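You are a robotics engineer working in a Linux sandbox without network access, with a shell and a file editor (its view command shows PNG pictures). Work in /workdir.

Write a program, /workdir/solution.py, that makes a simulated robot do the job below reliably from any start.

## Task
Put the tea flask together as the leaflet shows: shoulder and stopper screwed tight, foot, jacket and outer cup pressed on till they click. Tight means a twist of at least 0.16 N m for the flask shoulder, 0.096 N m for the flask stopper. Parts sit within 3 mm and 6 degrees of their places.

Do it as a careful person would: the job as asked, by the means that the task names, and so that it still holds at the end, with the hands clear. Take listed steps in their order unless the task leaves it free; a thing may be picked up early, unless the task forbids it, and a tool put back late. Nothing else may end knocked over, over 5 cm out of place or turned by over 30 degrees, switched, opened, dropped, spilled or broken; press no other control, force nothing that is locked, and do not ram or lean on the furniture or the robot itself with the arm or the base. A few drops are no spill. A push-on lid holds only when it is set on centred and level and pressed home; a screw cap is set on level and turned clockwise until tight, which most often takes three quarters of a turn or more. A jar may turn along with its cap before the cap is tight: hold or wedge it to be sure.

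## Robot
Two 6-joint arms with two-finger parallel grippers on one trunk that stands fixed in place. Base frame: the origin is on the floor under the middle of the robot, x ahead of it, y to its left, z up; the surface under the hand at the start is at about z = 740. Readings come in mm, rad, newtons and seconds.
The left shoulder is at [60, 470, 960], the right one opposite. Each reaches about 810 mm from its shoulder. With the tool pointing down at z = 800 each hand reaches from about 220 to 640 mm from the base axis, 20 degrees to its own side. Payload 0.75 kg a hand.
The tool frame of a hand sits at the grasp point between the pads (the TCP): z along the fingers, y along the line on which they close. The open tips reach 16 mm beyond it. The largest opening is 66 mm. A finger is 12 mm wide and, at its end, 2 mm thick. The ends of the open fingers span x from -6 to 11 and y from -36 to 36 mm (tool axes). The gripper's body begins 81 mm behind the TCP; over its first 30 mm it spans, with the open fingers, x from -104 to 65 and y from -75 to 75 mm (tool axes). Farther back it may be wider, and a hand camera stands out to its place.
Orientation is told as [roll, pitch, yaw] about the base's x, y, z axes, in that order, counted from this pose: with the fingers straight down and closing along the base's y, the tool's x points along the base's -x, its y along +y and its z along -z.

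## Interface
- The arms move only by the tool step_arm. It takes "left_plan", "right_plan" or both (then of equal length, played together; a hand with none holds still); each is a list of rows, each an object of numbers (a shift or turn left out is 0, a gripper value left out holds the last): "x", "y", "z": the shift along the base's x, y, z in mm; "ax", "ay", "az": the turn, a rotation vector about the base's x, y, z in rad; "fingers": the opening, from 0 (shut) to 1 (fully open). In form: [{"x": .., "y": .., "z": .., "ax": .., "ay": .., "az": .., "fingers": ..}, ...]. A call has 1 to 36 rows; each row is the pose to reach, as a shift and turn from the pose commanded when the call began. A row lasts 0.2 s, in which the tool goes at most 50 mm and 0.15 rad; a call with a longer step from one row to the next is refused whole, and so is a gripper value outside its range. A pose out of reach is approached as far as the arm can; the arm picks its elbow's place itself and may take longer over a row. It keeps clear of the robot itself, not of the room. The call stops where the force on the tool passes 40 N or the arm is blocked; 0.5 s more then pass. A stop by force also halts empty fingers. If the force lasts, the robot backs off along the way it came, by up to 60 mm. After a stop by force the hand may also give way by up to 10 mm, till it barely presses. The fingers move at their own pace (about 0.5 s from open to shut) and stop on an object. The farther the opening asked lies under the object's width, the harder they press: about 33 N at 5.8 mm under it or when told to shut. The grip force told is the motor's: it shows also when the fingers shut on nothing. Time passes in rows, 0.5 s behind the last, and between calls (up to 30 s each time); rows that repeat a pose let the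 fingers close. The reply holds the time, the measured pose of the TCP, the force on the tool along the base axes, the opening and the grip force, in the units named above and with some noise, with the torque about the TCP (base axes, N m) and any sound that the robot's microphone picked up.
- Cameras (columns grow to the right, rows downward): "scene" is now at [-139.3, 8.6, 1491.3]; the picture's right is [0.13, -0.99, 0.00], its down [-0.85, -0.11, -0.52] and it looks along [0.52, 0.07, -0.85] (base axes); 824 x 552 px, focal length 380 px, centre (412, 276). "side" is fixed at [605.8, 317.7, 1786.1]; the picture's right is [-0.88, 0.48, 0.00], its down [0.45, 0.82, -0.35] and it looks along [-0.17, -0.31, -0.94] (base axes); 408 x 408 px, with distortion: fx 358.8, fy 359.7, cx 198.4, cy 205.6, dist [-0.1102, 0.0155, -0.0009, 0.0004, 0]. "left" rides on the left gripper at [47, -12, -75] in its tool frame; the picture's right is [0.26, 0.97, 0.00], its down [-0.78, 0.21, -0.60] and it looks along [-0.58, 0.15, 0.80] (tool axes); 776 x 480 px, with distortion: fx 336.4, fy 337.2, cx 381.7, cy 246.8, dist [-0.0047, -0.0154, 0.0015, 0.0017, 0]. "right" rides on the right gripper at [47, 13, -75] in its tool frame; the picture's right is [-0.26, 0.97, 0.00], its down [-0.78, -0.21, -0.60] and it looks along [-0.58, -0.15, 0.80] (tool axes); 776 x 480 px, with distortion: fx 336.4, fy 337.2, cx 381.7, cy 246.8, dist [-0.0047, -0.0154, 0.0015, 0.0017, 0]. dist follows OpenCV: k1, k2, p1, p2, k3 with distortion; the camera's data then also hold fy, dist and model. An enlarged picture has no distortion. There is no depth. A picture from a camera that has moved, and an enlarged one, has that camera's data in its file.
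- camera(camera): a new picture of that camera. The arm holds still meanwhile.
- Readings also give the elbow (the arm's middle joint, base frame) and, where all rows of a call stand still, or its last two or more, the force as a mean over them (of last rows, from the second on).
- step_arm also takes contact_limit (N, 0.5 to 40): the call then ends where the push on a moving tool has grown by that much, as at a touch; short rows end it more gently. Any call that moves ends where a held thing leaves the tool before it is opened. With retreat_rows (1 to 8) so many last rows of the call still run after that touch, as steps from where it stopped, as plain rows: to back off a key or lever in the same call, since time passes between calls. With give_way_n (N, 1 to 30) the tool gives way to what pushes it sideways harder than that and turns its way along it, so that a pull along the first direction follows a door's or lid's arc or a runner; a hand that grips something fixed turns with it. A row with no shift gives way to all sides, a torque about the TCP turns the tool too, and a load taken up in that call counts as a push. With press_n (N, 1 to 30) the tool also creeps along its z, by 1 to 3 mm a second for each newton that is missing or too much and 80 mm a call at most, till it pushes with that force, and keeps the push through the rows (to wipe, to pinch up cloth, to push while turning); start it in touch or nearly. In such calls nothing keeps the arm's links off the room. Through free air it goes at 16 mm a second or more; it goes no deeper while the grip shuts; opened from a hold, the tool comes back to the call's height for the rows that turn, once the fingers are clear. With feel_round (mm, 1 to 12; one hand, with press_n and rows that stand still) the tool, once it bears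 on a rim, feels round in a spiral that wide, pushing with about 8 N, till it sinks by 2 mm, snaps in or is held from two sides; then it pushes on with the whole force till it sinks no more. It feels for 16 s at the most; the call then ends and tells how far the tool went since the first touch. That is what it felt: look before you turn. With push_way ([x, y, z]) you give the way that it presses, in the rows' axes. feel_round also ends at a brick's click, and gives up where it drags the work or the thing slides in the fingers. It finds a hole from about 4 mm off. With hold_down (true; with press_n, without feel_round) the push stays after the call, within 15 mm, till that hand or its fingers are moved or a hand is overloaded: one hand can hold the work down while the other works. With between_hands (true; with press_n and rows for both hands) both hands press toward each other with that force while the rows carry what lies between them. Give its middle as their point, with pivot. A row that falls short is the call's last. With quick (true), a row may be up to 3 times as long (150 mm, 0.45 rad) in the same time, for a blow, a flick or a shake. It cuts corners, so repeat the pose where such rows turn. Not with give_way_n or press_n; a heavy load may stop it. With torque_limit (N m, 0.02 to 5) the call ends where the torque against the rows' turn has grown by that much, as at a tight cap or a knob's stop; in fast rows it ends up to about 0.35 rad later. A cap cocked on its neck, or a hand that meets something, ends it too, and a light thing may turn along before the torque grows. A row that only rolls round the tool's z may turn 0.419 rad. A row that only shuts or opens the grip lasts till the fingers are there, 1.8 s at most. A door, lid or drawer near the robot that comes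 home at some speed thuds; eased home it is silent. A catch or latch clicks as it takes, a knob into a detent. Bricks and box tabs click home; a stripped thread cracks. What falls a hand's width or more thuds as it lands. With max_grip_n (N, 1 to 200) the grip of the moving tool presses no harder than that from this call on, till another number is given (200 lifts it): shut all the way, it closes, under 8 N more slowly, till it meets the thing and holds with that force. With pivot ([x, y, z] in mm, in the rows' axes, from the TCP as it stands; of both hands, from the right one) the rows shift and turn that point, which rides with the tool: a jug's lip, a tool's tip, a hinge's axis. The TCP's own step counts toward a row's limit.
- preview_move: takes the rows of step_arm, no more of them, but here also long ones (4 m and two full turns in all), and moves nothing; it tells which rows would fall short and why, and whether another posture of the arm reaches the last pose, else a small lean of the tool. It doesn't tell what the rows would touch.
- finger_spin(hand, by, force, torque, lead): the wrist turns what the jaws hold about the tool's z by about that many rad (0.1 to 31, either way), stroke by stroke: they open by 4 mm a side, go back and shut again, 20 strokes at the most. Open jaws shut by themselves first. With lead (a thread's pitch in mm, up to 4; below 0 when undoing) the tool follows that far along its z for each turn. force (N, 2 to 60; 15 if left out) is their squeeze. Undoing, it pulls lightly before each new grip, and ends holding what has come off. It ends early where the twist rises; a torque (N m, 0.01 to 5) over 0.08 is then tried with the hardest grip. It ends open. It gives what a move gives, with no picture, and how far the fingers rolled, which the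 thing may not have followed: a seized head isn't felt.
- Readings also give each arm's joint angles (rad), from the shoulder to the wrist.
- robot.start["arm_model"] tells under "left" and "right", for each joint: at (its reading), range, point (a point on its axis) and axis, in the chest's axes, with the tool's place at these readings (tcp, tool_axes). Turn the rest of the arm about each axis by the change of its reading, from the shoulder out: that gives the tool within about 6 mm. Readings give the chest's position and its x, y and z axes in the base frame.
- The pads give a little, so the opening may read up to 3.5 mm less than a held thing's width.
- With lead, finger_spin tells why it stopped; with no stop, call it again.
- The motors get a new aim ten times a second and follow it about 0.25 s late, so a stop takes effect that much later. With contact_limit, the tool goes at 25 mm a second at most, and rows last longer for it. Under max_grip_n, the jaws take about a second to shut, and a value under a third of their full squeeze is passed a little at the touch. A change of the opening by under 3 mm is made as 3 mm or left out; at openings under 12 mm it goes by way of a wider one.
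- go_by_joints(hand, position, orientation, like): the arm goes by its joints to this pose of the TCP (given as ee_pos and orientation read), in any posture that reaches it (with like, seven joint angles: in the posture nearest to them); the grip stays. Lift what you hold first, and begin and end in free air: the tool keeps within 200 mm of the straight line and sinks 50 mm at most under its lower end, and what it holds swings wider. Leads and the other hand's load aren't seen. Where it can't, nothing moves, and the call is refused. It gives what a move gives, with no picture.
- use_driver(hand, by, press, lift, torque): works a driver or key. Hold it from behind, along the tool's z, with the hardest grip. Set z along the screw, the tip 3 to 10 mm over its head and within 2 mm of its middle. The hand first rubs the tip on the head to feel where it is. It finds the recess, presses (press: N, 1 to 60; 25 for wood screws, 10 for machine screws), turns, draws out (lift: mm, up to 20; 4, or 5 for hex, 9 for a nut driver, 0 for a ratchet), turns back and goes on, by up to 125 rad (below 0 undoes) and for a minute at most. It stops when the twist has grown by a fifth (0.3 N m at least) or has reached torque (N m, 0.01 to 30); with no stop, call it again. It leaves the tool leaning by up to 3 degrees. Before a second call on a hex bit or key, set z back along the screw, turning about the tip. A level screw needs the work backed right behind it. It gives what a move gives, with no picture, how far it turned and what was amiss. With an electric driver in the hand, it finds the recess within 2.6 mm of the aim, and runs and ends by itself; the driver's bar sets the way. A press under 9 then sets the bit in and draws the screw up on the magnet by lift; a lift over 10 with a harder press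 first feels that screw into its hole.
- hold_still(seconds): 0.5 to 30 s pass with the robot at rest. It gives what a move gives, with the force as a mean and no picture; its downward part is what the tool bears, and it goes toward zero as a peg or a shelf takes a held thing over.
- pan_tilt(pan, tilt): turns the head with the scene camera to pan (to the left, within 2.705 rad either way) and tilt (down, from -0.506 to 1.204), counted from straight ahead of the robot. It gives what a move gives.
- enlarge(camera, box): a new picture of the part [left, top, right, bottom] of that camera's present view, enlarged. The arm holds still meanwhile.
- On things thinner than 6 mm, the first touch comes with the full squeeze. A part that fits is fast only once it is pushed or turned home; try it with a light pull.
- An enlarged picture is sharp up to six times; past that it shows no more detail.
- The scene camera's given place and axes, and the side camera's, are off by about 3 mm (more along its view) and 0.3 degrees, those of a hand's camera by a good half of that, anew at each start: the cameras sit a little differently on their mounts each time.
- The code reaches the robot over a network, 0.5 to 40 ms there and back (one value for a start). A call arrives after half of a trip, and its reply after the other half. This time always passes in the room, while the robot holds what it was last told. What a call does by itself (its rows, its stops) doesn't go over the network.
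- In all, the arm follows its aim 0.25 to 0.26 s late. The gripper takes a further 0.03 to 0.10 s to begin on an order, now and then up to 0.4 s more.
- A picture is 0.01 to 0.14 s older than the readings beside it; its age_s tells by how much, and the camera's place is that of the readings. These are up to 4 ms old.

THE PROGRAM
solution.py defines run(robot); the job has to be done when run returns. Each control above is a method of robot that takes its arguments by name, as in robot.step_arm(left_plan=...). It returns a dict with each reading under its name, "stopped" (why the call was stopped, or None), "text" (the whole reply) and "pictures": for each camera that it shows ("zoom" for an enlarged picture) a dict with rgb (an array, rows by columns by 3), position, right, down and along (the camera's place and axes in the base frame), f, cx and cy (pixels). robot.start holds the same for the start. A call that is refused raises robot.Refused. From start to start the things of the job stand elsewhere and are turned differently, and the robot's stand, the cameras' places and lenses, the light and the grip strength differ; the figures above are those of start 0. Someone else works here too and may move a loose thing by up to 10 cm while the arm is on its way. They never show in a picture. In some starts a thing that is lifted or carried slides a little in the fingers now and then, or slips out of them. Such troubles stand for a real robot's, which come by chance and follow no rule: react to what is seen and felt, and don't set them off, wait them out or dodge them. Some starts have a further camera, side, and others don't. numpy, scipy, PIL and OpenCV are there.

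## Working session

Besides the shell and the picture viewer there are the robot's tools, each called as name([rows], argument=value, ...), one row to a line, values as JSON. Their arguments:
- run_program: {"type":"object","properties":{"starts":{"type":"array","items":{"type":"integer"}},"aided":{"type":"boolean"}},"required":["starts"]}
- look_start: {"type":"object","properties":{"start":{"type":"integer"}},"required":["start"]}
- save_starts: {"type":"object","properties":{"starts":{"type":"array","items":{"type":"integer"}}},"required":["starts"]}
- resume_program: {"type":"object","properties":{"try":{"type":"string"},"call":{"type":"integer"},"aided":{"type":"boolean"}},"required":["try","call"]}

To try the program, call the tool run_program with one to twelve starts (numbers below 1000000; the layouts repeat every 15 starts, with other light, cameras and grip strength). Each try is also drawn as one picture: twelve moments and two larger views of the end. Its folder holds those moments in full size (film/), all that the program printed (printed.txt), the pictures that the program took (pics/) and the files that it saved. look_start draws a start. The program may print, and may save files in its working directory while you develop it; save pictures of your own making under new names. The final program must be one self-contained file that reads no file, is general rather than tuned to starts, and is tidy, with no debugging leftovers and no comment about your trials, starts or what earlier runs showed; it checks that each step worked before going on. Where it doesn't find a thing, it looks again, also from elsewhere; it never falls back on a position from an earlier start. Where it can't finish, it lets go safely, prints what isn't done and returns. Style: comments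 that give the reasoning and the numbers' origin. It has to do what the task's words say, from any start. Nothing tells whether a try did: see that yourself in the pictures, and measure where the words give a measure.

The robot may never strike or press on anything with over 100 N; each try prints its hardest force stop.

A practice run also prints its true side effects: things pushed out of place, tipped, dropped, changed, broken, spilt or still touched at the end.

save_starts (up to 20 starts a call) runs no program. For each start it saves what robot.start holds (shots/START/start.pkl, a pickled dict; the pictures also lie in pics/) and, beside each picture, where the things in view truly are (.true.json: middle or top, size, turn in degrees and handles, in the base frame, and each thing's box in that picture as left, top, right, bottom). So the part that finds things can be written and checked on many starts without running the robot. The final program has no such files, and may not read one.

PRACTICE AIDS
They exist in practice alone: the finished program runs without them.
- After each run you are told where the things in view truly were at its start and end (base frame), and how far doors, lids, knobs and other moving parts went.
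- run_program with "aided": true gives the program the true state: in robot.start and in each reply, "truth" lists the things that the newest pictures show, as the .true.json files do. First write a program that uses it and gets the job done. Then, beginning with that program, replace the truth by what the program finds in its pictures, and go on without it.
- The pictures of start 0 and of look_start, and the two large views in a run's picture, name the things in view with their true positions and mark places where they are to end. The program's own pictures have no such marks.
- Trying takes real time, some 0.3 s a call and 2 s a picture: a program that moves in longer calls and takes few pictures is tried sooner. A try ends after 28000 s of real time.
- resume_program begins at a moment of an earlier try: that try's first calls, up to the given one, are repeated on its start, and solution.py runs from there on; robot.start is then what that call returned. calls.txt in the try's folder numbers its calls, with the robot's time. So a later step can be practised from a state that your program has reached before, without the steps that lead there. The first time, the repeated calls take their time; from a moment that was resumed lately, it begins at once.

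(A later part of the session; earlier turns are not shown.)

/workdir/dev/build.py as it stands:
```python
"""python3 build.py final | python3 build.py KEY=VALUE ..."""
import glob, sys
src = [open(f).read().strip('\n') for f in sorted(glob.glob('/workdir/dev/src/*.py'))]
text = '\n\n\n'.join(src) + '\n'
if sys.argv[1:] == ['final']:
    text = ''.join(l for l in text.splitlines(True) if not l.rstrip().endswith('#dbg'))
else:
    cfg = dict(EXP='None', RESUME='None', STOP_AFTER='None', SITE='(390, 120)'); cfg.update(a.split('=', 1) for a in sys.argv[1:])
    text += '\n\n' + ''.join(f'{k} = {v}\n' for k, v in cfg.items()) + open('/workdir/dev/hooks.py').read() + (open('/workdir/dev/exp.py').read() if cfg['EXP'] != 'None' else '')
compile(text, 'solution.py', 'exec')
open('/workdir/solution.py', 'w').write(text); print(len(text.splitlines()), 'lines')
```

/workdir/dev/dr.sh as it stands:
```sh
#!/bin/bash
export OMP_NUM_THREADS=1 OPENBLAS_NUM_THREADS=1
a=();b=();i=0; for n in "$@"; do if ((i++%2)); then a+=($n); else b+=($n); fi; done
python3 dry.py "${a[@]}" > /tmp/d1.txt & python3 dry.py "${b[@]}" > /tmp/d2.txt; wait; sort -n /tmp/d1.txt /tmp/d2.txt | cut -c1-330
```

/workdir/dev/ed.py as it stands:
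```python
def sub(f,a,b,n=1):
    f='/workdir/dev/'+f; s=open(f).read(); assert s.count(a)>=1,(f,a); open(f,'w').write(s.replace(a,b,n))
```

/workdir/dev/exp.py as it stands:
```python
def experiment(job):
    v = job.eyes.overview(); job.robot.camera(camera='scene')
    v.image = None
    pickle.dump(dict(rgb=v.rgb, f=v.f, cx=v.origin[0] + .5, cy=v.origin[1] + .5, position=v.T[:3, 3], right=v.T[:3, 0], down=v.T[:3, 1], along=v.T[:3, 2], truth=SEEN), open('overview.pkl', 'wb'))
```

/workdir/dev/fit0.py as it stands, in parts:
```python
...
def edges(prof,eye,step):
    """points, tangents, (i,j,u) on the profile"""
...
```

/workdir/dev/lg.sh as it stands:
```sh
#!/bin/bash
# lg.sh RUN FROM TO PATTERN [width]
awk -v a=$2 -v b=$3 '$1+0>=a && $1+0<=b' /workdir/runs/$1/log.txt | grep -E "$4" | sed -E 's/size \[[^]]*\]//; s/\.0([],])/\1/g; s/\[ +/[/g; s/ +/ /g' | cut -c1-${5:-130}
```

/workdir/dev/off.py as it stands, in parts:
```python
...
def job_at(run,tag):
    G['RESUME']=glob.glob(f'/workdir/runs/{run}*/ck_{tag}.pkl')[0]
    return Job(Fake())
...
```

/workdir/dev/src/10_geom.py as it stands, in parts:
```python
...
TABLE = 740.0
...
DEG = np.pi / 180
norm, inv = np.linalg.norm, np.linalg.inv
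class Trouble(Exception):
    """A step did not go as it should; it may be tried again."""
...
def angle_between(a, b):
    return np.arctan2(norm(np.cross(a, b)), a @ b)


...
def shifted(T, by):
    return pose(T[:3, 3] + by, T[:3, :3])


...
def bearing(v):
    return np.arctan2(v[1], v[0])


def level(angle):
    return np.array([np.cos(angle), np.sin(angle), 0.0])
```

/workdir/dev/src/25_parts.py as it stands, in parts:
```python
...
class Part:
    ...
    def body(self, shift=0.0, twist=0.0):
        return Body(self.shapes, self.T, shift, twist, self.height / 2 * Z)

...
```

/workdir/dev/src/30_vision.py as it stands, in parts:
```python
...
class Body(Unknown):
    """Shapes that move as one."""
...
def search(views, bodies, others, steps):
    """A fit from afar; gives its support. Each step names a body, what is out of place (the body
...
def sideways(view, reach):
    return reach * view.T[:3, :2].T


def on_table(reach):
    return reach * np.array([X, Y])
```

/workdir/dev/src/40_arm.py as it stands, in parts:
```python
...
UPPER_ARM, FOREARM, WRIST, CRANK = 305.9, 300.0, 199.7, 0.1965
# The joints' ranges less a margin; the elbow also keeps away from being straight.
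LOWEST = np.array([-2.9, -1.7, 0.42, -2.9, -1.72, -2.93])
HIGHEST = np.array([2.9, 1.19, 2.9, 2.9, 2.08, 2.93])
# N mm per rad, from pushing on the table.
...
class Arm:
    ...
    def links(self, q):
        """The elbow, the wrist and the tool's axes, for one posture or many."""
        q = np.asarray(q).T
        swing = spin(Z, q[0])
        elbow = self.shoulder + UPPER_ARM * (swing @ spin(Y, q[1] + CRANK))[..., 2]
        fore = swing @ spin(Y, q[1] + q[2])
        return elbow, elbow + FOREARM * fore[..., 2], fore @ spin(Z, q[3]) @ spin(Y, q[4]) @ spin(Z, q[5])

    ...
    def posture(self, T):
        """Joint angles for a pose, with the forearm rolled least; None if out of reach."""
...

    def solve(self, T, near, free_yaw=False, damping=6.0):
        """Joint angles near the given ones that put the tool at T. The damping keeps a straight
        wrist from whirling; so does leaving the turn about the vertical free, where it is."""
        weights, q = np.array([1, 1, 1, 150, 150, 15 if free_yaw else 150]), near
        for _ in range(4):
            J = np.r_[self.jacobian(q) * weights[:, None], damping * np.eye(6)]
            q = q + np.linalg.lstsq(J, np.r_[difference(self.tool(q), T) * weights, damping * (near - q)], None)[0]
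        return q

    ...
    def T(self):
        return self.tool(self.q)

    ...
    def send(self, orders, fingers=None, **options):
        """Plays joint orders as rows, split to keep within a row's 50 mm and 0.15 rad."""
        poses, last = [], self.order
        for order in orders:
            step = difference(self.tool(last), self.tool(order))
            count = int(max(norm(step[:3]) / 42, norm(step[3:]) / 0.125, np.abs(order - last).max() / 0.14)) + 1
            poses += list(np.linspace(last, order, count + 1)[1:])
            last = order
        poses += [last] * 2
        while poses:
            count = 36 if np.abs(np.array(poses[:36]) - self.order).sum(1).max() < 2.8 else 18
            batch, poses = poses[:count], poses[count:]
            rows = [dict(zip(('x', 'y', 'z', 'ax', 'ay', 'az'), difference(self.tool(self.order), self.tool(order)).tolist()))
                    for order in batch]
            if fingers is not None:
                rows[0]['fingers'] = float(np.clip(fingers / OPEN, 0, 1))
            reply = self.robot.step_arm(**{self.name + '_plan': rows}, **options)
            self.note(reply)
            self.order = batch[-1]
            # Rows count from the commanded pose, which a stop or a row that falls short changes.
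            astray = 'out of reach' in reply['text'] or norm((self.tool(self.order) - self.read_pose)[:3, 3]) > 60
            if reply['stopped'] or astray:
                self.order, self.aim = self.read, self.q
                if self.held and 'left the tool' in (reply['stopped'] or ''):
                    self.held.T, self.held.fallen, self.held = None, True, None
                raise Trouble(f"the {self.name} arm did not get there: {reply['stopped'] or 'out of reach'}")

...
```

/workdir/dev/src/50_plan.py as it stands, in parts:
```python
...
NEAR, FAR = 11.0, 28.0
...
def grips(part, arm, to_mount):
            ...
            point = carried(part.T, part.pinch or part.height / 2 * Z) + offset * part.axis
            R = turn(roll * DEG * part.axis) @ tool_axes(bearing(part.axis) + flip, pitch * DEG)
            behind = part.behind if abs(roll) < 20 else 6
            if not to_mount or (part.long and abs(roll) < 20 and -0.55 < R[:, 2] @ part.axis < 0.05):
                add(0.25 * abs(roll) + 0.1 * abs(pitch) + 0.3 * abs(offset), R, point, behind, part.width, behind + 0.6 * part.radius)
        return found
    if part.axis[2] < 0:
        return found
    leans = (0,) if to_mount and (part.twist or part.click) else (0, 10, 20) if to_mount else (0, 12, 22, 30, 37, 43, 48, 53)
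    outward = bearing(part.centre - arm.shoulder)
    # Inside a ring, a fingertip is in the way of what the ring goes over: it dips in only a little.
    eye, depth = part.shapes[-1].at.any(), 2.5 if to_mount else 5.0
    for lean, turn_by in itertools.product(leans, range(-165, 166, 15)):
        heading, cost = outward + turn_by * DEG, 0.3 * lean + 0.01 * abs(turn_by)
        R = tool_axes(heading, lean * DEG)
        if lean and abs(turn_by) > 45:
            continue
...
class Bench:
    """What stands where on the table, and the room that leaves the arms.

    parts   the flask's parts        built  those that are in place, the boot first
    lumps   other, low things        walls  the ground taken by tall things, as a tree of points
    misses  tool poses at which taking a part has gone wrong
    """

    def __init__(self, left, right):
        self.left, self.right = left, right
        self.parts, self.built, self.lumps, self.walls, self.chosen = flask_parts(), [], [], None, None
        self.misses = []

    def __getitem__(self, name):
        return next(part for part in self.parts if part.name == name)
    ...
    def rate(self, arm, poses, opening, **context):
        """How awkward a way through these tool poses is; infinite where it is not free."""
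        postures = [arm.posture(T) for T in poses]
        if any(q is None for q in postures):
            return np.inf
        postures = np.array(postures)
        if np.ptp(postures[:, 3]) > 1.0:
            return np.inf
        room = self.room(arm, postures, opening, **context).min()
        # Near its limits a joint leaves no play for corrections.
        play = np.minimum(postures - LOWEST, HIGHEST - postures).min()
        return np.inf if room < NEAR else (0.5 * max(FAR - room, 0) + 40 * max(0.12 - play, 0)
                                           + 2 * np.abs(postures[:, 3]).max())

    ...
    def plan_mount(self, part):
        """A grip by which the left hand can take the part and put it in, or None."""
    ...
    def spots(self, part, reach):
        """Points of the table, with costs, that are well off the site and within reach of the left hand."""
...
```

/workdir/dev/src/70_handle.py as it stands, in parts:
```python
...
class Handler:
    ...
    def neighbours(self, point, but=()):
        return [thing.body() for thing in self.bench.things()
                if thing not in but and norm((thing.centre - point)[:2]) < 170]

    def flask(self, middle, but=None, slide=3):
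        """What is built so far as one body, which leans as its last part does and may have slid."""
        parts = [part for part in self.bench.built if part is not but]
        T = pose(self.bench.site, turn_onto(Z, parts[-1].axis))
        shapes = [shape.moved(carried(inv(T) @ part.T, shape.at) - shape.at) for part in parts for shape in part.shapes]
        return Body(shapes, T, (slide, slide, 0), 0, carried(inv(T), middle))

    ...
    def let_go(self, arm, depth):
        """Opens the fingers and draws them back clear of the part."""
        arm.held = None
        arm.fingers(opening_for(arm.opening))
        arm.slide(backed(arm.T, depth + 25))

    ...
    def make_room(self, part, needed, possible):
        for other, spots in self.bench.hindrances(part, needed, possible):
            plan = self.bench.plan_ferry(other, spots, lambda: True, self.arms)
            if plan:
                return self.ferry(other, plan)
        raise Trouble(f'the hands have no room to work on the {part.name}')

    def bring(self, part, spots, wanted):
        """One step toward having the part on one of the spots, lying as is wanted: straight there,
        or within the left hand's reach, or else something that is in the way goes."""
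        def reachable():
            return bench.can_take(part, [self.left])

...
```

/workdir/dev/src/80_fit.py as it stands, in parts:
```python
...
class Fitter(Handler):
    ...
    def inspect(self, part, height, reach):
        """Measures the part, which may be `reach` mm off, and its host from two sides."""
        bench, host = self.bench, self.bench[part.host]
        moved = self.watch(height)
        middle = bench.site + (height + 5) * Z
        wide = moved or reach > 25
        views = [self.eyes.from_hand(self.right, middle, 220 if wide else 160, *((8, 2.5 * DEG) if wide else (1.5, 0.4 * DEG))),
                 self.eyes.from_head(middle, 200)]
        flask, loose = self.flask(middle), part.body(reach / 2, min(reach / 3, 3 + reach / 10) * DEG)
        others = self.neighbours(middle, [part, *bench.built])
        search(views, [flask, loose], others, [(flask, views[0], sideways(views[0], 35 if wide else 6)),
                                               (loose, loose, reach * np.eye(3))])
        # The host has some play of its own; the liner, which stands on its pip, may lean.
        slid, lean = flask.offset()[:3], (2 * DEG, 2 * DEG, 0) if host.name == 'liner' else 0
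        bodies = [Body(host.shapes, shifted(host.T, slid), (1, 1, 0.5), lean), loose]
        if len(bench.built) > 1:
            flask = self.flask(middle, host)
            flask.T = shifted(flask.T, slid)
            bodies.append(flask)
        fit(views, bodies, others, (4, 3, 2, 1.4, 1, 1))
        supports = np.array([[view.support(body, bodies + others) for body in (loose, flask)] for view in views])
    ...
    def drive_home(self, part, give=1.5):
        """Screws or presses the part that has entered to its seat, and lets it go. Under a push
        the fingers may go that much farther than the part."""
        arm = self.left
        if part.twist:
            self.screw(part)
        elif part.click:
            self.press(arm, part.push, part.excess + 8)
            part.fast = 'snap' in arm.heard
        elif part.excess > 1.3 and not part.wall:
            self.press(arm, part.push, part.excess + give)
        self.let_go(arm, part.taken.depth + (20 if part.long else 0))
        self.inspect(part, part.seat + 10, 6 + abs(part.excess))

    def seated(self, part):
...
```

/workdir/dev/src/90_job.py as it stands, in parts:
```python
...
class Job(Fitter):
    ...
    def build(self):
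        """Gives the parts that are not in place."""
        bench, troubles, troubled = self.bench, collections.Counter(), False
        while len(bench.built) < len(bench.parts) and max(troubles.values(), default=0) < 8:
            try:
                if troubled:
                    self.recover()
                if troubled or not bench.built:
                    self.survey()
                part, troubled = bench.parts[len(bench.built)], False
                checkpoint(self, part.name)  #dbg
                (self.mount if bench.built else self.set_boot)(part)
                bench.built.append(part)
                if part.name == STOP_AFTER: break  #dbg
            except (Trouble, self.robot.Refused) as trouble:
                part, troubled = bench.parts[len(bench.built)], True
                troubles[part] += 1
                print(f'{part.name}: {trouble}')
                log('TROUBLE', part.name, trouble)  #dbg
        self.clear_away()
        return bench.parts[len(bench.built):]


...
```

```bash
cd /workdir/dev && ./lg.sh 028_start23 285 316 "landed|seated|inspect|straighten|press" 200 | head -40; cat src/30_vision.py src/55_eyes.py
```

```text
289 inspect liner flask [0.14 0.15] host [0.00 0.00] loose [-1.91 4.89 -8.58] [-7.50 -3.01 0.11] cam [0.55 0.76 1.28] [-0.19 0.58 -0.09] [0.80 0.91 0.76 0.83] [126 238 255 189] H [0.00 0.00 0.00 0.00]
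289 seated? liner 2.41 -13.68 5.74 False TRUE [382, 147, 859] tilt 5 yaw 29.0 z [772, 946]
307 straighten 0.00 [-0.02 0.09 1.00] [1.32 -0.85 0.51]
308 straighten 0.25 [-0.02 0.07 1.00] [-5.03 5.53 0.06]
309 straighten 0.50 [-0.00 0.05 1.00] [-5.65 5.55 0.37]
310 straighten 0.75 [0.00 0.02 1.00] [-5.84 5.68 -3.11]
311 straighten 1.00 [0.00 0.00 1.00] [-5.45 6.19 -2.76]
315 inspect liner flask [-3.37 2.00] host [-0.05 -0.06] loose [-1.58 9.37 -0.48] [-5.19 -2.76 0.02] cam [0.11 0.68 1.13] [-0.31 0.35 0.06] [0.77 0.92 0.71 0.80] [125 243 255 206] H [0.00 0.00 0.00 0.0
315 seated? liner 1.76 -12.58 5.92 False TRUE [379, 150, 859] tilt 6 yaw 29.0 z [772, 946]
# ------------------------------------------------------------------ vision


class Unknown:
    """A pose to be fitted. It stays near its first value by the given spreads: of its middle
    (mm) and of its turn about it (rad), along the base axes. A spread of 0 holds it fixed."""

    def __init__(self, T, shift=0.0, twist=0.0, middle=(0, 0, 0)):
        self.T, self.first, self.middle = T, T, np.array(middle, float)
        self.spread = np.r_[np.broadcast_to(shift, 3), np.broadcast_to(twist, 3)] + 1e-5

    @property
    def centre(self):
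        return carried(self.T, self.middle)

    def offset(self):
        return np.r_[self.centre - carried(self.first, self.middle),
                     turn_vector(self.T[:3, :3] @ self.first[:3, :3].T)]

    def nudge(self, by):
        self.T = shifted(turned(self.T, turn(by[3:]), self.centre), by[:3])


class Body(Unknown):
    """Shapes that move as one."""

    def __init__(self, shapes, T, shift=0.0, twist=0.0, middle=(0, 0, 0)):
        super().__init__(T, shift, twist, middle)
        self.shapes = shapes

    def hides(self, points, eye):
        back = inv(self.T)
        points, eye = carried(back, points), carried(back, eye)
        hidden = np.zeros(len(points), bool)
        for shape in self.shapes:
            hidden[~hidden] = shape.hides(points[~hidden], eye)
        return hidden


def camera_pose(picture):
    axes = np.array([picture['right'], picture['down'], picture['along']], float).T
    return pose(picture['position'], Rotation.from_matrix(axes).as_matrix())


class View(Unknown):
    """A picture without distortion and the pose of its camera. A hand's camera carries that
    hand along: a body whose pose is given in the camera's frame."""

    def __init__(self, picture, T=None, shift=0.0, twist=0.0, hand=None):
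        super().__init__(camera_pose(picture) if T is None else T, shift, twist)
        self.hand, self.blockers = hand, []
        self.rgb, self.f = picture['rgb'], picture['f']
        self.size = np.array(self.rgb.shape[1::-1])
        self.origin = np.array([picture['cx'], picture['cy']]) - 0.5
        # The root evens out the contrast of edges between dark and between light things.
        self.image = 20 * np.sqrt(cv2.GaussianBlur(self.rgb.astype('f4'), (0, 0), 0.8) + 8)
        self.edge_maps = None

    def project(self, points):
        """Pixels and depths."""
        C = carried(inv(self.T), points)
        return self.origin + self.f * C[..., :2] / np.maximum(C[..., 2:], 1), C[..., 2]

    def rays(self, pixels):
        pixels = np.atleast_2d(pixels)
        return np.c_[(pixels - self.origin) / self.f, np.ones(len(pixels))] @ self.T[:3, :3].T

    def pulls(self, points, directions):
        """How far each point's pixel goes along its direction as the point moves."""
        pixels, depths = self.project(points)
        inward = ((pixels - self.origin) * directions).sum(1)
        return np.c_[self.f * directions, -inward] / depths[:, None] @ self.T[:3, :3].T

    def edges_of(self, body, others=(), spacing=5):
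        """The body's edges that should show: points, pixels, unit normals, outline or not."""
        eye = self.T[:3, 3]
        step = spacing * max(self.project(body.centre)[1], 40) / self.f
        parts = [shape.edges(carried(inv(body.T), eye), step) for shape in body.shapes]
        P, tangents, normals, outline = map(np.concatenate, zip(*parts))
        P, R = carried(body.T, P), body.T[:3, :3]
        pixels, depths = self.project(P)
        keep = (depths > 15) & (pixels > 4).all(1) & (pixels < self.size - 5).all(1)
        lifted = P + 0.08 * normals @ R.T
        blockers = [body] + [other for other in [*others, *self.blockers] if other is not body]
        if self.hand:
            blockers.append(Body(self.hand.shapes, self.T @ self.hand.T))
        for blocker in blockers:
            keep[keep] = ~blocker.hides(lifted[keep], eye)
        along = self.project(P[keep] + 0.1 * tangents[keep] @ R.T)[0] - pixels[keep]
        across = along[:, ::-1] * [1, -1] / (norm(along, axis=1, keepdims=True) + 1e-12)
        return P[keep], pixels[keep], across, outline[keep]

    def match(self, pixels, across, blur):
        """The distance from each pixel to the picture's edges across it, averaged over the
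        four strongest by strength and nearness (within about blur pixels), and a weight."""
        steps = np.arange(-int(3 * blur) - 3, int(3 * blur) + 4.)
        strip = 0
        for aside in (-2, 0, 2):
            grid = ((pixels + aside * across[:, ::-1] * [1, -1])[:, None]
                    + steps[:, None] * across[:, None]).astype('f4')
            strip = strip + cv2.remap(self.image, grid, None, cv2.INTER_LINEAR,
                                      borderMode=cv2.BORDER_REPLICATE) / 3
        slope = norm(strip[:, 2:] - strip[:, :-2], axis=2) / 2
        a, b, c = slope[:, :-2], slope[:, 1:-1], slope[:, 2:]
        # Highlights and shadows have broad slopes: an edge counts for what it stands out from those.
        broad = cv2.morphologyEx(slope, cv2.MORPH_OPEN, np.ones((1, 9)))[:, 1:-1]
        peaks = np.where((b >= a) & (b > c), b - 0.6 * broad, 0)
        best = np.argsort(-peaks, 1)[:, :4]
        where = np.take_along_axis(steps[2:-2] + (a - c) / 2 / np.minimum(a - 2 * b + c, -1e-6), best, 1)
        strength = np.take_along_axis(peaks, best, 1)
        # Grain stands out by about 1, the faintest true edges by 4.
        weights = strength ** 3 / (strength ** 3 + 4.0 ** 3) * np.exp(-0.5 * (where / blur) ** 2)
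        total = weights.sum(1)
        return (weights * where).sum(1) / (total + 1e-12), total / (total + 0.15)

    def likeness(self, body, others, moves):
        """How well (0 to 1) the body's outline lies on the picture's edges after each of the
        moves (in pixels), or None if too little of it shows. Works at half size, with the
        edges sorted into 8 directions."""
        _, pixels, across, outline = self.edges_of(body, others, 8)
        if outline.sum() < 10:
            return None
        if self.edge_maps is None:
            small = cv2.resize(self.image, None, fx=.5, fy=.5, interpolation=cv2.INTER_AREA)
            gx, gy = cv2.Sobel(small, -1, 1, 0) / 8, cv2.Sobel(small, -1, 0, 1) / 8
            slopes = [norm(gx * np.float32(np.cos(a)) + gy * np.float32(np.sin(a)), axis=2)
                      for a in np.arange(8) * np.pi / 8]
            clear = [cv2.morphologyEx(np.maximum(slopes[k] - slopes[k - 4] - 1, 0), cv2.MORPH_TOPHAT, np.ones((5, 5)))
                     for k in range(8)]
            self.edge_maps = [cv2.GaussianBlur(cv2.dilate(c / (c + 5), np.ones((3, 3))), (0, 0), 1.2)
                              for c in clear]
        moves = np.round(moves / 2).astype(int).clip(-200, 200)
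        span = np.abs(moves).max()
        maps = [np.pad(m, span, constant_values=0.2) for m in self.edge_maps]
        total = np.zeros((2 * span + 1, 2 * span + 1), 'f4')
        directions = np.round(bearing(across[outline].T) * 8 / np.pi).astype(int) % 8
        for (u, v), k in zip((pixels[outline] / 2).astype(int), directions):
            total += maps[k][v:v + 2 * span + 1, u:u + 2 * span + 1]
        return total[moves[:, 1] + span, moves[:, 0] + span] / outline.sum()

    def support(self, body, others=()):
        """The share of the body's visible outline that lies on edges, and its number of points."""
        _, pixels, across, outline = self.edges_of(body, others)
        if outline.sum() < 10:
            return 0.0, 0
        return float(self.match(pixels[outline], across[outline], 1.0)[1].mean() / 0.86), int(outline.sum())


def adjust(unknowns, sightings):
    """One Gauss-Newton step. A sighting is a view, a body, points of the body, directions in
    the picture, how far the points should go along them, and weights."""
    slots = {id(u): slice(6 * i, 6 * i + 6) for i, u in enumerate(unknowns)}
    firmness = np.concatenate([u.spread for u in unknowns]) ** -2.0
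    H, g = np.diag(firmness), -firmness * np.concatenate([u.offset() for u in unknowns])
    for view, body, points, directions, misses, weights in sightings:
        pulls, J = view.pulls(points, directions), np.zeros((len(points), len(g)))
        for unknown, sign in ((body, 1), (view, -1)):
            if id(unknown) in slots:
                J[:, slots[id(unknown)]] = sign * np.c_[pulls, np.cross(points - unknown.centre, pulls)]
        H += J.T @ (J * weights[:, None])
        g += J.T @ (weights * misses)
    step = np.linalg.solve(H, g)
    for unknown in unknowns:
        unknown.nudge(step[slots[id(unknown)]])


def fit(views, bodies, blockers=(), blurs=(6, 4, 3, 2, 1.4, 1, 1)):
    """Lays the bodies' edges on the pictures', matching them ever more narrowly."""
    for blur in blurs:
        sightings = []
        for view, body in itertools.product(views, bodies):
            points, pixels, across, outline = view.edges_of(body, [*bodies, *blockers])
            if len(points) >= 5:
                misses, weights = view.match(pixels, across, blur)
                sightings.append((view, body, points, across, misses,
                                  weights * np.where(outline, 1, 0.4) / (2 * blur) ** 2))
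        adjust([*views, *bodies], sightings)


def likely_shifts(views, body, others, reaches):
    """The shifts, at most three, that lay the body best on the pictures. The reaches are
    vectors that say how far it may be off, either way."""
    steps = [np.linspace(-1, 1, 2 * int(norm(reach) / (0.5 * len(reaches))) + 1) for reach in reaches]
    shares = np.stack(np.meshgrid(*steps), -1).reshape(-1, len(reaches))
    shifts, scores, moves = shares @ reaches, [], []
    for view in views:
        move = view.project(body.centre + shifts)[0] - view.project(body.centre)[0]
        score = view.likeness(body, others, move)
        if score is not None:
            scores, moves = scores + [score], moves + [move]
    if not scores:
        return [np.zeros(3)]
    score, moves, found = np.mean(scores, 0) - 0.04 * (shares ** 2).sum(1), np.hstack(moves), []
    worth_trying = score.max() - 0.15
    while len(found) < 3 and score.max() > worth_trying:
        best = score.argmax()
        found.append(shifts[best])
        score[norm(moves - moves[best], axis=1) < 11] = -1
    return found


def try_places(views, bodies, others, steps):
    """Fits from each likely place of the steps in turn, and keeps the best support."""
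    everything = [*bodies, *others]
    if not steps:
        fit(views, bodies, others)
        supports = np.array([view.support(body, everything) for view in views for body in bodies])
        # A highlight may pass for the outline of something farther off: an unlikely camera counts against a fit.
        surprise = sum(((view.offset() / view.spread) ** 2).sum() for view in views)
        return np.average(supports[:, 0], weights=np.sqrt(supports[:, 1]) + 1e-9) - min(0.004 * surprise, 0.15)
    (body, stray, reaches), unknowns = steps[0], [*views, *bodies]
    looked_at, start, outcomes = views if stray is body else [stray], [u.T for u in unknowns], []
    for shift in likely_shifts(looked_at, body, everything, reaches):
        if stray is body:
            body.T = shifted(body.T, shift)
        else:
            move = stray.project(body.centre + shift)[0] - stray.project(body.centre)[0]
            adjust([stray], [(stray, body, np.tile(body.centre, (2, 1)), np.eye(2), move, np.ones(2))])
        if steps[1:]:
            fit(looked_at, [body], everything, (6, 4, 2))
        outcomes.append((try_places(views, bodies, others, steps[1:]), [u.T for u in unknowns]))
        for unknown, T in zip(unknowns, start):
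            unknown.T = T
        if outcomes[-1][0] > 0.9:
            break
    support, poses = max(outcomes, key=lambda outcome: outcome[0])
    for unknown, T in zip(unknowns, poses):
        unknown.T = T
    return support


def search(views, bodies, others, steps):
    """A fit from afar; gives its support. Each step names a body, what is out of place (the body
    or a view), and by how much it may be. Thin parts have edges side by side, and a fit may
    settle on the wrong ones, so a doubtful fit is made again: from the best pose so far and from
    the expected one in turn, shaken a little."""
    expected = [(unknown, unknown.T) for unknown in [*views, *bodies]]
    support, dice = try_places(views, bodies, others, steps), np.random.default_rng(0)
    for attempt, enough in enumerate([0.93] + 9 * [0.87] + 6 * [0.78]):
        if not 0.35 < support < enough:
            break
        best = [(unknown, unknown.T) for unknown in [*views, *bodies]]
        for unknown, T in best if attempt % 2 else expected:
            unknown.T = T
        for body, stray, _ in steps if attempt else []:
            if stray is body:
                body.nudge(0.3 * body.spread * dice.normal(size=6))
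            else:
                pixel = stray.project(body.centre)[0]
                stray.nudge(0.6 * stray.spread * dice.normal(size=6))
                back = turn_onto(unit(stray.rays(pixel)[0]), unit(body.centre - stray.centre))
                stray.T = turned(stray.T, back, stray.centre)
        shaken = try_places(views, bodies, others, [])
        if shaken > support + 0.01:
            support = shaken
        else:
            for unknown, T in best:
                unknown.T = T
    return support


def sideways(view, reach):
    return reach * view.T[:3, :2].T


def on_table(reach):
    return reach * np.array([X, Y])
# ----------------------------------------------------------------- cameras

# The ranges of x and y in which things are looked for.
AREA = (200, 860), (-450, 760)


class Eyes:
    """Takes enlarged pictures, which have no distortion. The scene camera, once aimed, stays
    still and sets the frame in which everything else is measured."""

    def __init__(self, robot, arms):
        self.robot, self.arms, self.lenses, self.mounts = robot, arms, {}, {}
        for arm in arms:
            self.lenses[arm.name] = robot.camera(camera=arm.name)['pictures'][arm.name]
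            self.mounts[arm.name] = inv(arm.read_pose) @ camera_pose(self.lenses[arm.name])
        self.aim_head(np.array([470.0, 150.0, TABLE + 40]))

    def aim_head(self, point):
        sight = point - self.robot.camera(camera='scene')['pictures']['scene']['position']
        self.robot.pan_tilt(pan=float(bearing(sight)), tilt=float(np.arctan2(-sight[2], norm(sight[:2]))))
        self.robot.hold_still(seconds=1)
        self.lenses['scene'] = self.robot.camera(camera='scene')['pictures']['scene']

    def enlarge(self, name, T, middle, size):
        """A picture that is size mm high at the point, and has it in the middle if it can."""
        lens = self.lenses[name]
        frame = np.array(lens['rgb'].shape[1::-1])
        seen = carried(inv(T), middle)
        half = frame / 2 * np.clip(size * lens['f'] / max(seen[2], 1) / frame[1], 1 / 6, 0.96)
        centre = np.clip([lens['cx'], lens['cy']] + lens['f'] * seen[:2] / max(seen[2], 1), half, frame - half)
        box = np.r_[centre - half, centre + half].round().astype(int).tolist()
        return self.robot.enlarge(camera=name, box=box)['pictures']['zoom']

    @staticmethod
    def blockers(arms):
        """The pieces of the robot that may be in the way of a look."""
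        bodies = [Body([Slab(TABLE, (0, DECK_FRONT + 5), (-700, 700), DECK_TOP)], pose())]
        for arm in arms:
            elbow, wrist, _ = arm.links(arm.q)
            bodies.append(Body(hand_slabs(arm.opening), arm.T))
            for a, b, radius in ((wrist, elbow, 45), (elbow, arm.shoulder, 70)):
                link = Lathe([(0, -radius), (radius, -radius), (radius, 340), (0, 340)])
                bodies.append(Body([link], pose(a, turn_onto(Z, unit(b - a)))))
        return bodies

    def from_head(self, middle, size):
        view = View(self.enlarge('scene', camera_pose(self.lenses['scene']), middle, size))
        view.blockers = self.blockers(self.arms)
        return view

    def overview(self):
        """The part of the table that the arms reach, in tiles enlarged 3.5 times and joined."""
        lens, zoom = self.lenses['scene'], 3.5
        frame = np.array(lens['rgb'].shape[1::-1])
        corners = View(lens).project(list(itertools.product(AREA[0], AREA[1], (TABLE, TABLE + 60))))[0]
        low, high = corners.min(0).clip(0), corners.max(0).clip(None, frame)
        centre, tile = zoom * ([lens['cx'], lens['cy']] - low), frame / zoom
        whole = np.zeros((*(zoom * (high - low)).astype(int)[::-1], 3), 'uint8')
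        starts = [np.linspace(a, b - size, int((b - a) / (size - 6)) + 1) for a, b, size in zip(low, high, tile)]
        for start in itertools.product(*starts):
            box = np.r_[start, start + tile].round().astype(int).tolist()
            piece = self.robot.enlarge(camera='scene', box=box)['pictures']['zoom']
            scale = zoom * lens['f'] / piece['f']
            place = np.c_[scale * np.eye(2), centre - 0.5 - scale * (np.array([piece['cx'], piece['cy']]) - 0.5)]
            cv2.warpAffine(piece['rgb'], place, whole.shape[1::-1], whole, borderMode=cv2.BORDER_TRANSPARENT)
        view = View(dict(lens, rgb=whole, f=zoom * lens['f'], cx=centre[0], cy=centre[1]))
        view.blockers = self.blockers(self.arms)
        return view

    def from_hand(self, arm, middle, size, shift=0.0, twist=0.0):
        mount = self.mounts[arm.name]
        T = arm.T @ mount
        view = View(self.enlarge(arm.name, T, middle, size), T, shift, twist, Body(hand_slabs(arm.opening)[:4], inv(mount)))
        view.blockers = self.blockers([other for other in self.arms if other is not arm])
        return view

    def learn(self, arm, view):
        arm.learn(view.T @ inv(self.mounts[arm.name]))

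    def calibrate(self, arm):
        """A hand's camera sits a millimetre or two off its given place: its own fingers show how."""
        view = self.from_hand(arm, carried(arm.T, TIP), 500, 2.0, 0.003)
        view.hand, view.blockers = None, []
        fingers = Body([finger_edges(arm.opening)], arm.T, middle=TIP)
        support = search([view], [fingers], [], [(fingers, view, sideways(view, 5))])
        show('calibrate', [view], [fingers])  #dbg
        log('calibrate', view.offset()[:3], support)  #dbg
        if support > 0.55:
            self.mounts[arm.name] = inv(arm.T) @ view.T
```

```bash
cd /workdir/runs && for r in 028_start*/ 027_start*/; do echo -n "$r "; awk '/ stroke /{s=1; n++; if(match($0,/TRUE \[[0-9., -]+\]/)) t=substr($0,RSTART+5,RLENGTH-5)} / inspect /&&s{s=0; match($0,/flask \[[^]]*\]/); a=substr($0,RSTART+6,RLENGTH-6); match($0,/loose \[[^]]*\]/); printf "%s n=%d %s %s | ", $3, n, a, substr($0,RSTART+6,RLENGTH-6); n=0} END{print ""}' $r/log.txt; done; cd ../dev;  ./lg.sh 028_start15 860 970 "landed|stroke|gripped|sight right" 150
```

```text
028_start15/ shoulder n=3 [-1.58 -1.63] [-0.92 -1.77 -0.47] | stopper n=3 [ 1.33 -2.44] [ -3.25 -10.22   3.02] | 
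028_start18/ shoulder n=3 [-3.28  3.79] [-4.14  3.16 -0.26] | stopper n=3 [-0.12 -0.58] [-1.56 -0.93 -0.30] | 
028_start20/ shoulder n=3 [-2.53  0.88] [-2.56  0.06 -0.05] | stopper n=3 [-0.37  2.16] [-1.14  1.82 -0.39] | 
028_start23/ shoulder n=3 [-1.51  0.75] [-1.86  0.74 -0.22] | stopper n=3 [-0.54 -0.99] [-2.21 -0.94 -0.39] | 
028_start24/ shoulder n=3 [-2.59  1.88] [-2.55  1.46 -0.40] | stopper n=3 [-0.32 -0.75] [-1.44 -0.91 -0.82] | 
028_start26/ 
028_start29/ shoulder n=3 [-3.96 -0.32] [-4.36 -0.72 -0.23] | stopper n=3 [-0.75  1.37] [-1.22  0.82 -0.36] | 
028_start6/ shoulder n=3 [-1.03  1.32] [-1.22  0.56  0.01] | stopper n=3 [ 0.10 -0.39] [-0.33 -0.69 -0.61] | 
027_start10/ shoulder n=3 [0.24 0.35] [-0.02 -0.01 -0.01] | stopper n=3 [-4.18  5.39] [-4.88  4.35 -0.46] | 
027_start12/ shoulder n=3 [-4.73  1.53] [-4.60  1.33 -0.10] | stopper n=3 [ 0.24 -0.05] [-1.07 -0.23 -0.11] | 
027_start13/ shoulder n=3 [-1.90  3.20] [-2.60  2.39 -0.56] | stopper n=3 [0.56 2.21] [-0.44  1.92 -0.40] | 
027_start4/ shoulder n=3 [3.37 1.21] [3.14 1.15 0.42] | stopper n=3 [0.23 1.73] [-0.90  1.47 -0.03] | 
027_start6/ shoulder n=3 [-1.72  0.99] [-1.54  0.68 -0.19] | stopper n=3 [-0.13  1.57] [-1.20  0.71 -0.50] | 
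027_start7/ shoulder n=3 [-2.32  2.20] [-2.73  1.61 -0.13] | stopper n=3 [-2.85  0.91] [-3.70  0.37 -0.69] | 
027_start8/ 
027_start9/ 
861 sight right jacket [-0.16 0.62 -0.24] [0.11 -0.23 -0.28] support 0.86
867 sight right jacket [2.14 -0.72 -1.20] [0.90 -0.71 -2.23] support 0.86
871 sight right jacket [-1.39 -0.60 -1.06] [-0.10 -0.17 -1.61] support 0.86
874 sight right jacket [-1.05 -0.15 0.05] [-0.47 -0.31 -1.59] support 0.87
876 sight right jacket [-1.73 -0.87 -0.73] [-0.34 -0.13 -1.04] support 0.88
877 gripped jacket 58.50 58.60
904 stroke 4.50 False 3.68 TRUE [329, 86, 967] tilt 1 yaw -140.0 z [954, 981]
949 stroke 5.02 True 0.48 TRUE [332, 84, 965] tilt 1 yaw -64.0 z [951, 978]
961 stroke 0.06 True 0.44 TRUE [332, 85, 964] tilt 1 yaw -64.0 z [951, 978]
```

```bash
cd /workdir/dev && cat > e_.py <<'E'
from ed import sub
sub('src/40_arm.py',"""# The joints' ranges less a margin; the elbow also keeps away from being straight.
LOWEST = np.array([-2.9, -1.7, 0.42, -2.9, -1.72, -2.93])
HIGHEST = np.array([2.9, 1.19, 2.9, 2.9, 2.08, 2.93])""","""# The joints' ranges less a margin; the elbow also keeps away from being straight. The shoulder's
# end has no margin, because it bounds the reach.
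LOWEST = np.array([-2.9, -1.7, 0.42, -2.9, -1.72, -2.93])
HIGHEST = np.array([2.9, 1.218, 2.9, 2.9, 2.08, 2.93])""")
sub('src/40_arm.py',"""    def solve(self, T, near""",'''    def slack(self, q):
        """How much farther the arm could stretch."""
        reach = self.links(q)[1] - self.shoulder
        out, up = norm(reach[..., :2], axis=-1), reach[..., 2]
        slope = np.minimum(np.arctan2(out, up), HIGHEST[1] + CRANK)
        return FOREARM - np.hypot(out - UPPER_ARM * np.sin(slope), up - UPPER_ARM * np.cos(slope))

    def solve(self, T, near''')
sub('src/40_arm.py',"""        for order in orders:
            step =""","""        for order in np.array(orders):
            order[1] = min(order[1], HIGHEST[1])
            step =""")
sub('src/50_plan.py',"""        # Near its limits a joint leaves no play for corrections.
        play = np.minimum(postures - LOWEST, HIGHEST - postures).min()
        return np.inf if room < NEAR else (0.5 * max(FAR - room, 0) + 40 * max(0.12 - play, 0)
                                           + 2 * np.abs(postures[:, 3]).max())""","""        # Corrections need play in the joints, and in the reach: the cameras may be 15 mm off.
        play, slack = np.minimum(postures - LOWEST, HIGHEST - postures).min(), arm.slack(postures).min()
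        return np.inf if room < self.near else (0.5 * max(FAR - room, 0) + 40 * max(0.12 - play, 0)
                                                + 0.7 * max(22 - slack, 0) + 2 * np.abs(postures[:, 3]).max())""")
sub('src/50_plan.py',"""    misses  tool poses at which taking a part has gone wrong
""","""    near    the least room asked     misses tool poses at which taking a part has gone wrong
""")
sub('src/50_plan.py',"        self.misses = []\n","        self.near, self.misses = NEAR, []\n")
sub('src/50_plan.py',"43, 48, 53)","43, 48, 53, 57)")
sub('src/70_handle.py',"""        raise Trouble(f'the hands have no room to work on the {part.name}')
""","""        # Where nothing can be moved out of the way, less room has to do.
        if self.bench.near < NEAR / 2:
            raise Trouble(f'the hands have no room to work on the {part.name}')
        self.bench.near -= 3
""")
sub('src/70_handle.py',"""        if plan:
            self.ferry(part, plan)
        else:
            self.make_room(part, np.array([part.centre, *bench.lanes()[slice(2) if reachable() else slice(2, 4)]]), planned)""",
"""        if plan:
            return self.ferry(part, plan)
        # To reach far, a hand leans, and then lies low on the near side of the part.
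        toward = min((arm.shoulder - part.centre for arm in self.arms), key=norm)
        under_hand = part.centre + np.clip(norm(toward[:2]) - 600, 0, 110) * level(bearing(toward))
        lanes = bench.lanes()[slice(2) if reachable() else slice(2, 4)]
        self.make_room(part, np.array([part.centre, under_hand, *lanes]), planned)""")
sub('src/90_job.py',"""                bench.built.append(part)
""","""                bench.built.append(part)
                bench.near = NEAR
""")
sub('src/80_fit.py',"""        flask, loose = self.flask(middle), part.body(reach / 2, min(reach / 3, 3 + reach / 10) * DEG)
        others = self.neighbours(middle, [part, *bench.built])
        search(views, [flask, loose], others, [(flask, views[0], sideways(views[0], 35 if wide else 6)),
                                               (loose, loose, reach * np.eye(3))])
""","""        flask = self.flask(middle, slide=12 if reach > 25 else 3)
        loose = part.body(reach / 2, min(reach / 3, 3 + reach / 10) * DEG)
        others = self.neighbours(middle, [part, *bench.built])
        if reach > 25:
            search(views[1:], [flask], [loose, *others], [(flask, flask, on_table(20))])
        search(views, [flask, loose], others, [(flask, views[0], sideways(views[0], 35 if wide else 6)),
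                                               (loose, loose, reach * np.eye(3))])
        # Nothing can lie under its seat: such a fit has taken the wrong edges.
        sunk = TABLE + part.seat - loose.T[2, 3]
        if sunk > 3:
            loose = Body(part.shapes, shifted(loose.T, (sunk + 1) * loose.T[:3, 2]), 2, 2 * DEG, loose.middle)
            search(views, [flask, loose], others, [(loose, loose, 4 * np.eye(3))])
""")
sub('src/80_fit.py',"""        self.let_go(arm, part.taken.depth + (20 if part.long else 0))
        self.inspect(part, part.seat + 10, 6 + abs(part.excess))""","""        self.let_go(arm, part.taken.depth + (20 if part.long else 0))
        doubt, part.T = abs(part.excess), shifted(part.T, max(-part.excess, 0) * Z)
        self.inspect(part, part.seat + 10, 6 + doubt)""")
E
python3 e_.py && python3 build.py && grep -n "slack" src/*.py | cut -c1-140; cat > a_.py <<'E'
from off import *
import time
j=job_at('028_start26','foot'); b=j.bench; p=b['foot']
class Stop(BaseException): pass
def ferry(part,plan):
    arm,grip,goal=plan
    print('ferry',part.name,arm.name,round(angle_between(-Z,(part.T@grip.tool)[:3,2])/DEG),part.centre,goal[:3,3],'slack',arm.slack(arm.posture(part.T@grip.tool)),b.near); part.T=goal
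j.ferry=ferry
for k in range(4):
    t=time.time()
    if b.plan_mount(p): print('ok'); break
    j.bring(p,b.spots(p,560),lambda:b.plan_mount(p)); print(time.time()-t)
E
python3 a_.py
```

```text
2255 lines
src/40_arm.py:85:    def slack(self, q):
src/50_plan.py:147:        for points, slack in ((front, 6), (back, 0), (forearm, -45)):
src/50_plan.py:160:            least = np.minimum(least, np.min(gaps, (0, 2)) + slack)
src/50_plan.py:173:        play, slack = np.minimum(postures - LOWEST, HIGHEST - postures).min(), arm.slack(postures).min()
src/50_plan.py:175:                                                + 0.7 * max(22 - slack, 0) + 2 * np.abs(postures[:, 3]).max())
ferry foot left 48 [ 633.93   20.38  755.00] [ 602.00  394.00  740.00] slack 4.1031431186914915 11.0
4.560843467712402
ok
```

```bash
cd /workdir/dev && cat > e_.py <<'E'
from ed import sub
sub('src/50_plan.py',"""        return np.inf if room < self.near else (0.5 * max(FAR - room, 0) + 40 * max(0.12 - play, 0)
                                                + 0.7 * max(22 - slack, 0) + 2 * np.abs(postures[:, 3]).max())""","""        if min(room, slack / 2 + 5) < self.near:
            return np.inf
        return 0.5 * max(FAR - room, 0) + 40 * max(0.12 - play, 0) + 0.7 * max(22 - slack, 0) + 2 * np.abs(postures[:, 3]).max()""")
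sub('src/70_handle.py',"""        # Where nothing can be moved out of the way, less room has to do.""","""        # Where nothing can be moved out of the way, less room has to do, or a grip that has failed.""")
sub('src/70_handle.py',"""        self.bench.near -= 3
""","""        self.bench.near, self.bench.misses = self.bench.near - 3, []
""")
E
python3 e_.py && python3 build.py && python3 a_.py && ./dr.sh 0 1 2 3 4 5 6 7 8 9 10 11 12 13 14
```

```text
2256 lines
ferry shoulder left 12 [ 562.17  151.54  767.00] [ 580.00  482.00  740.00] slack 45.67350545961119 11.0
11.017999410629272
ferry foot left 53 [ 633.93   20.38  755.00] [ 404.00  614.00  740.00] slack 16.386083606953434 11.0
4.769394636154175
ok
0 OK 57s [ 331.00   89.00] 7 boot:l12 cushion:l37 loop:r43 gasket:r0 strainer:r22 stopper:r43 inner cup:r0
1 OK 61s [ 343.00  150.00] 6 liner:l0 boot:l0 jacket:l41 gasket:r0 strainer:r22 stopper:r0
2 OK 14s [ 364.00  169.00] 8 jacket:l0 boot:l22 boot:l0 cushion:l30 loop:r12 strainer:r12 shoulder:r0 stopper:l12
3 OK 24s [ 383.00  135.00] 6 shoulder:l0 boot:l22 loop:r0 strainer:l30 stopper:r48 inner cup:r0
4 OK 23s [ 393.00  145.00] 7 liner:l0 boot:l0 loop:r43 shoulder:l12 stopper:r0 inner cup:r0 outer cup:l43
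5 OK 54s [ 348.00  123.00] 7 shoulder:l0 boot:l22 liner:l30 loop:l22 gasket:r0 stopper:l57 inner cup:r0
6 OK 27s [ 370.00  149.00] 8 outer cup:l0 boot:l0 cushion:l0 foot:l30 strainer:r0 shoulder:r0 stopper:l43 inner cup:r30
7 OK 80s [ 348.00  133.00] 8 strainer:l0 boot:l0 cushion:l43 liner:l26 loop:r30 shoulder:r0 stopper:r48 inner cup:r0
8 OK 35s [ 319.00   77.00] 6 inner cup:l0 boot:l0 foot:l22 jacket:l30 loop:r12 shoulder:l22
9 OK 20s [ 374.00  182.00] 9 boot:l0 foot:l30 cushion:r0 jacket:l21 loop:r0 gasket:r0 shoulder:r0 stopper:r48 inner cup:r0
10 OK 78s [ 371.00  134.00] 7 boot:l0 jacket:l34 loop:l22 gasket:r0 shoulder:r22 stopper:r48 inner cup:r12
11 OK 53s [ 390.00  136.00] 8 outer cup:l0 boot:l0 shoulder:l12 foot:l53 loop:r30 strainer:l57 stopper:r12 inner cup:r0
12 OK 25s [ 386.00  146.00] 5 strainer:l0 boot:l12 loop:r0 shoulder:r0 stopper:r37
13 OK 39s [ 351.00  153.00] 10 loop:l43 shoulder:l0 boot:l0 foot:l22 cushion:l30 liner:l26 loop:r0 gasket:r12 stopper:r48 inner cup:r0
14 OK 134s [ 346.00  112.00] 8 boot:l0 foot:l12 shoulder:l12 jacket:l43 loop:l0 strainer:r22 stopper:r0 inner cup:r0
```

```bash
cd /workdir/dev && cp -r src bak/src_029 && python3 build.py && df -h /workdir | tail -1 && du -sh /workdir/runs
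```

```text
2256 lines
/dev/vda        252G  6.2G   76G   8% /
4.7G	/workdir/runs
```

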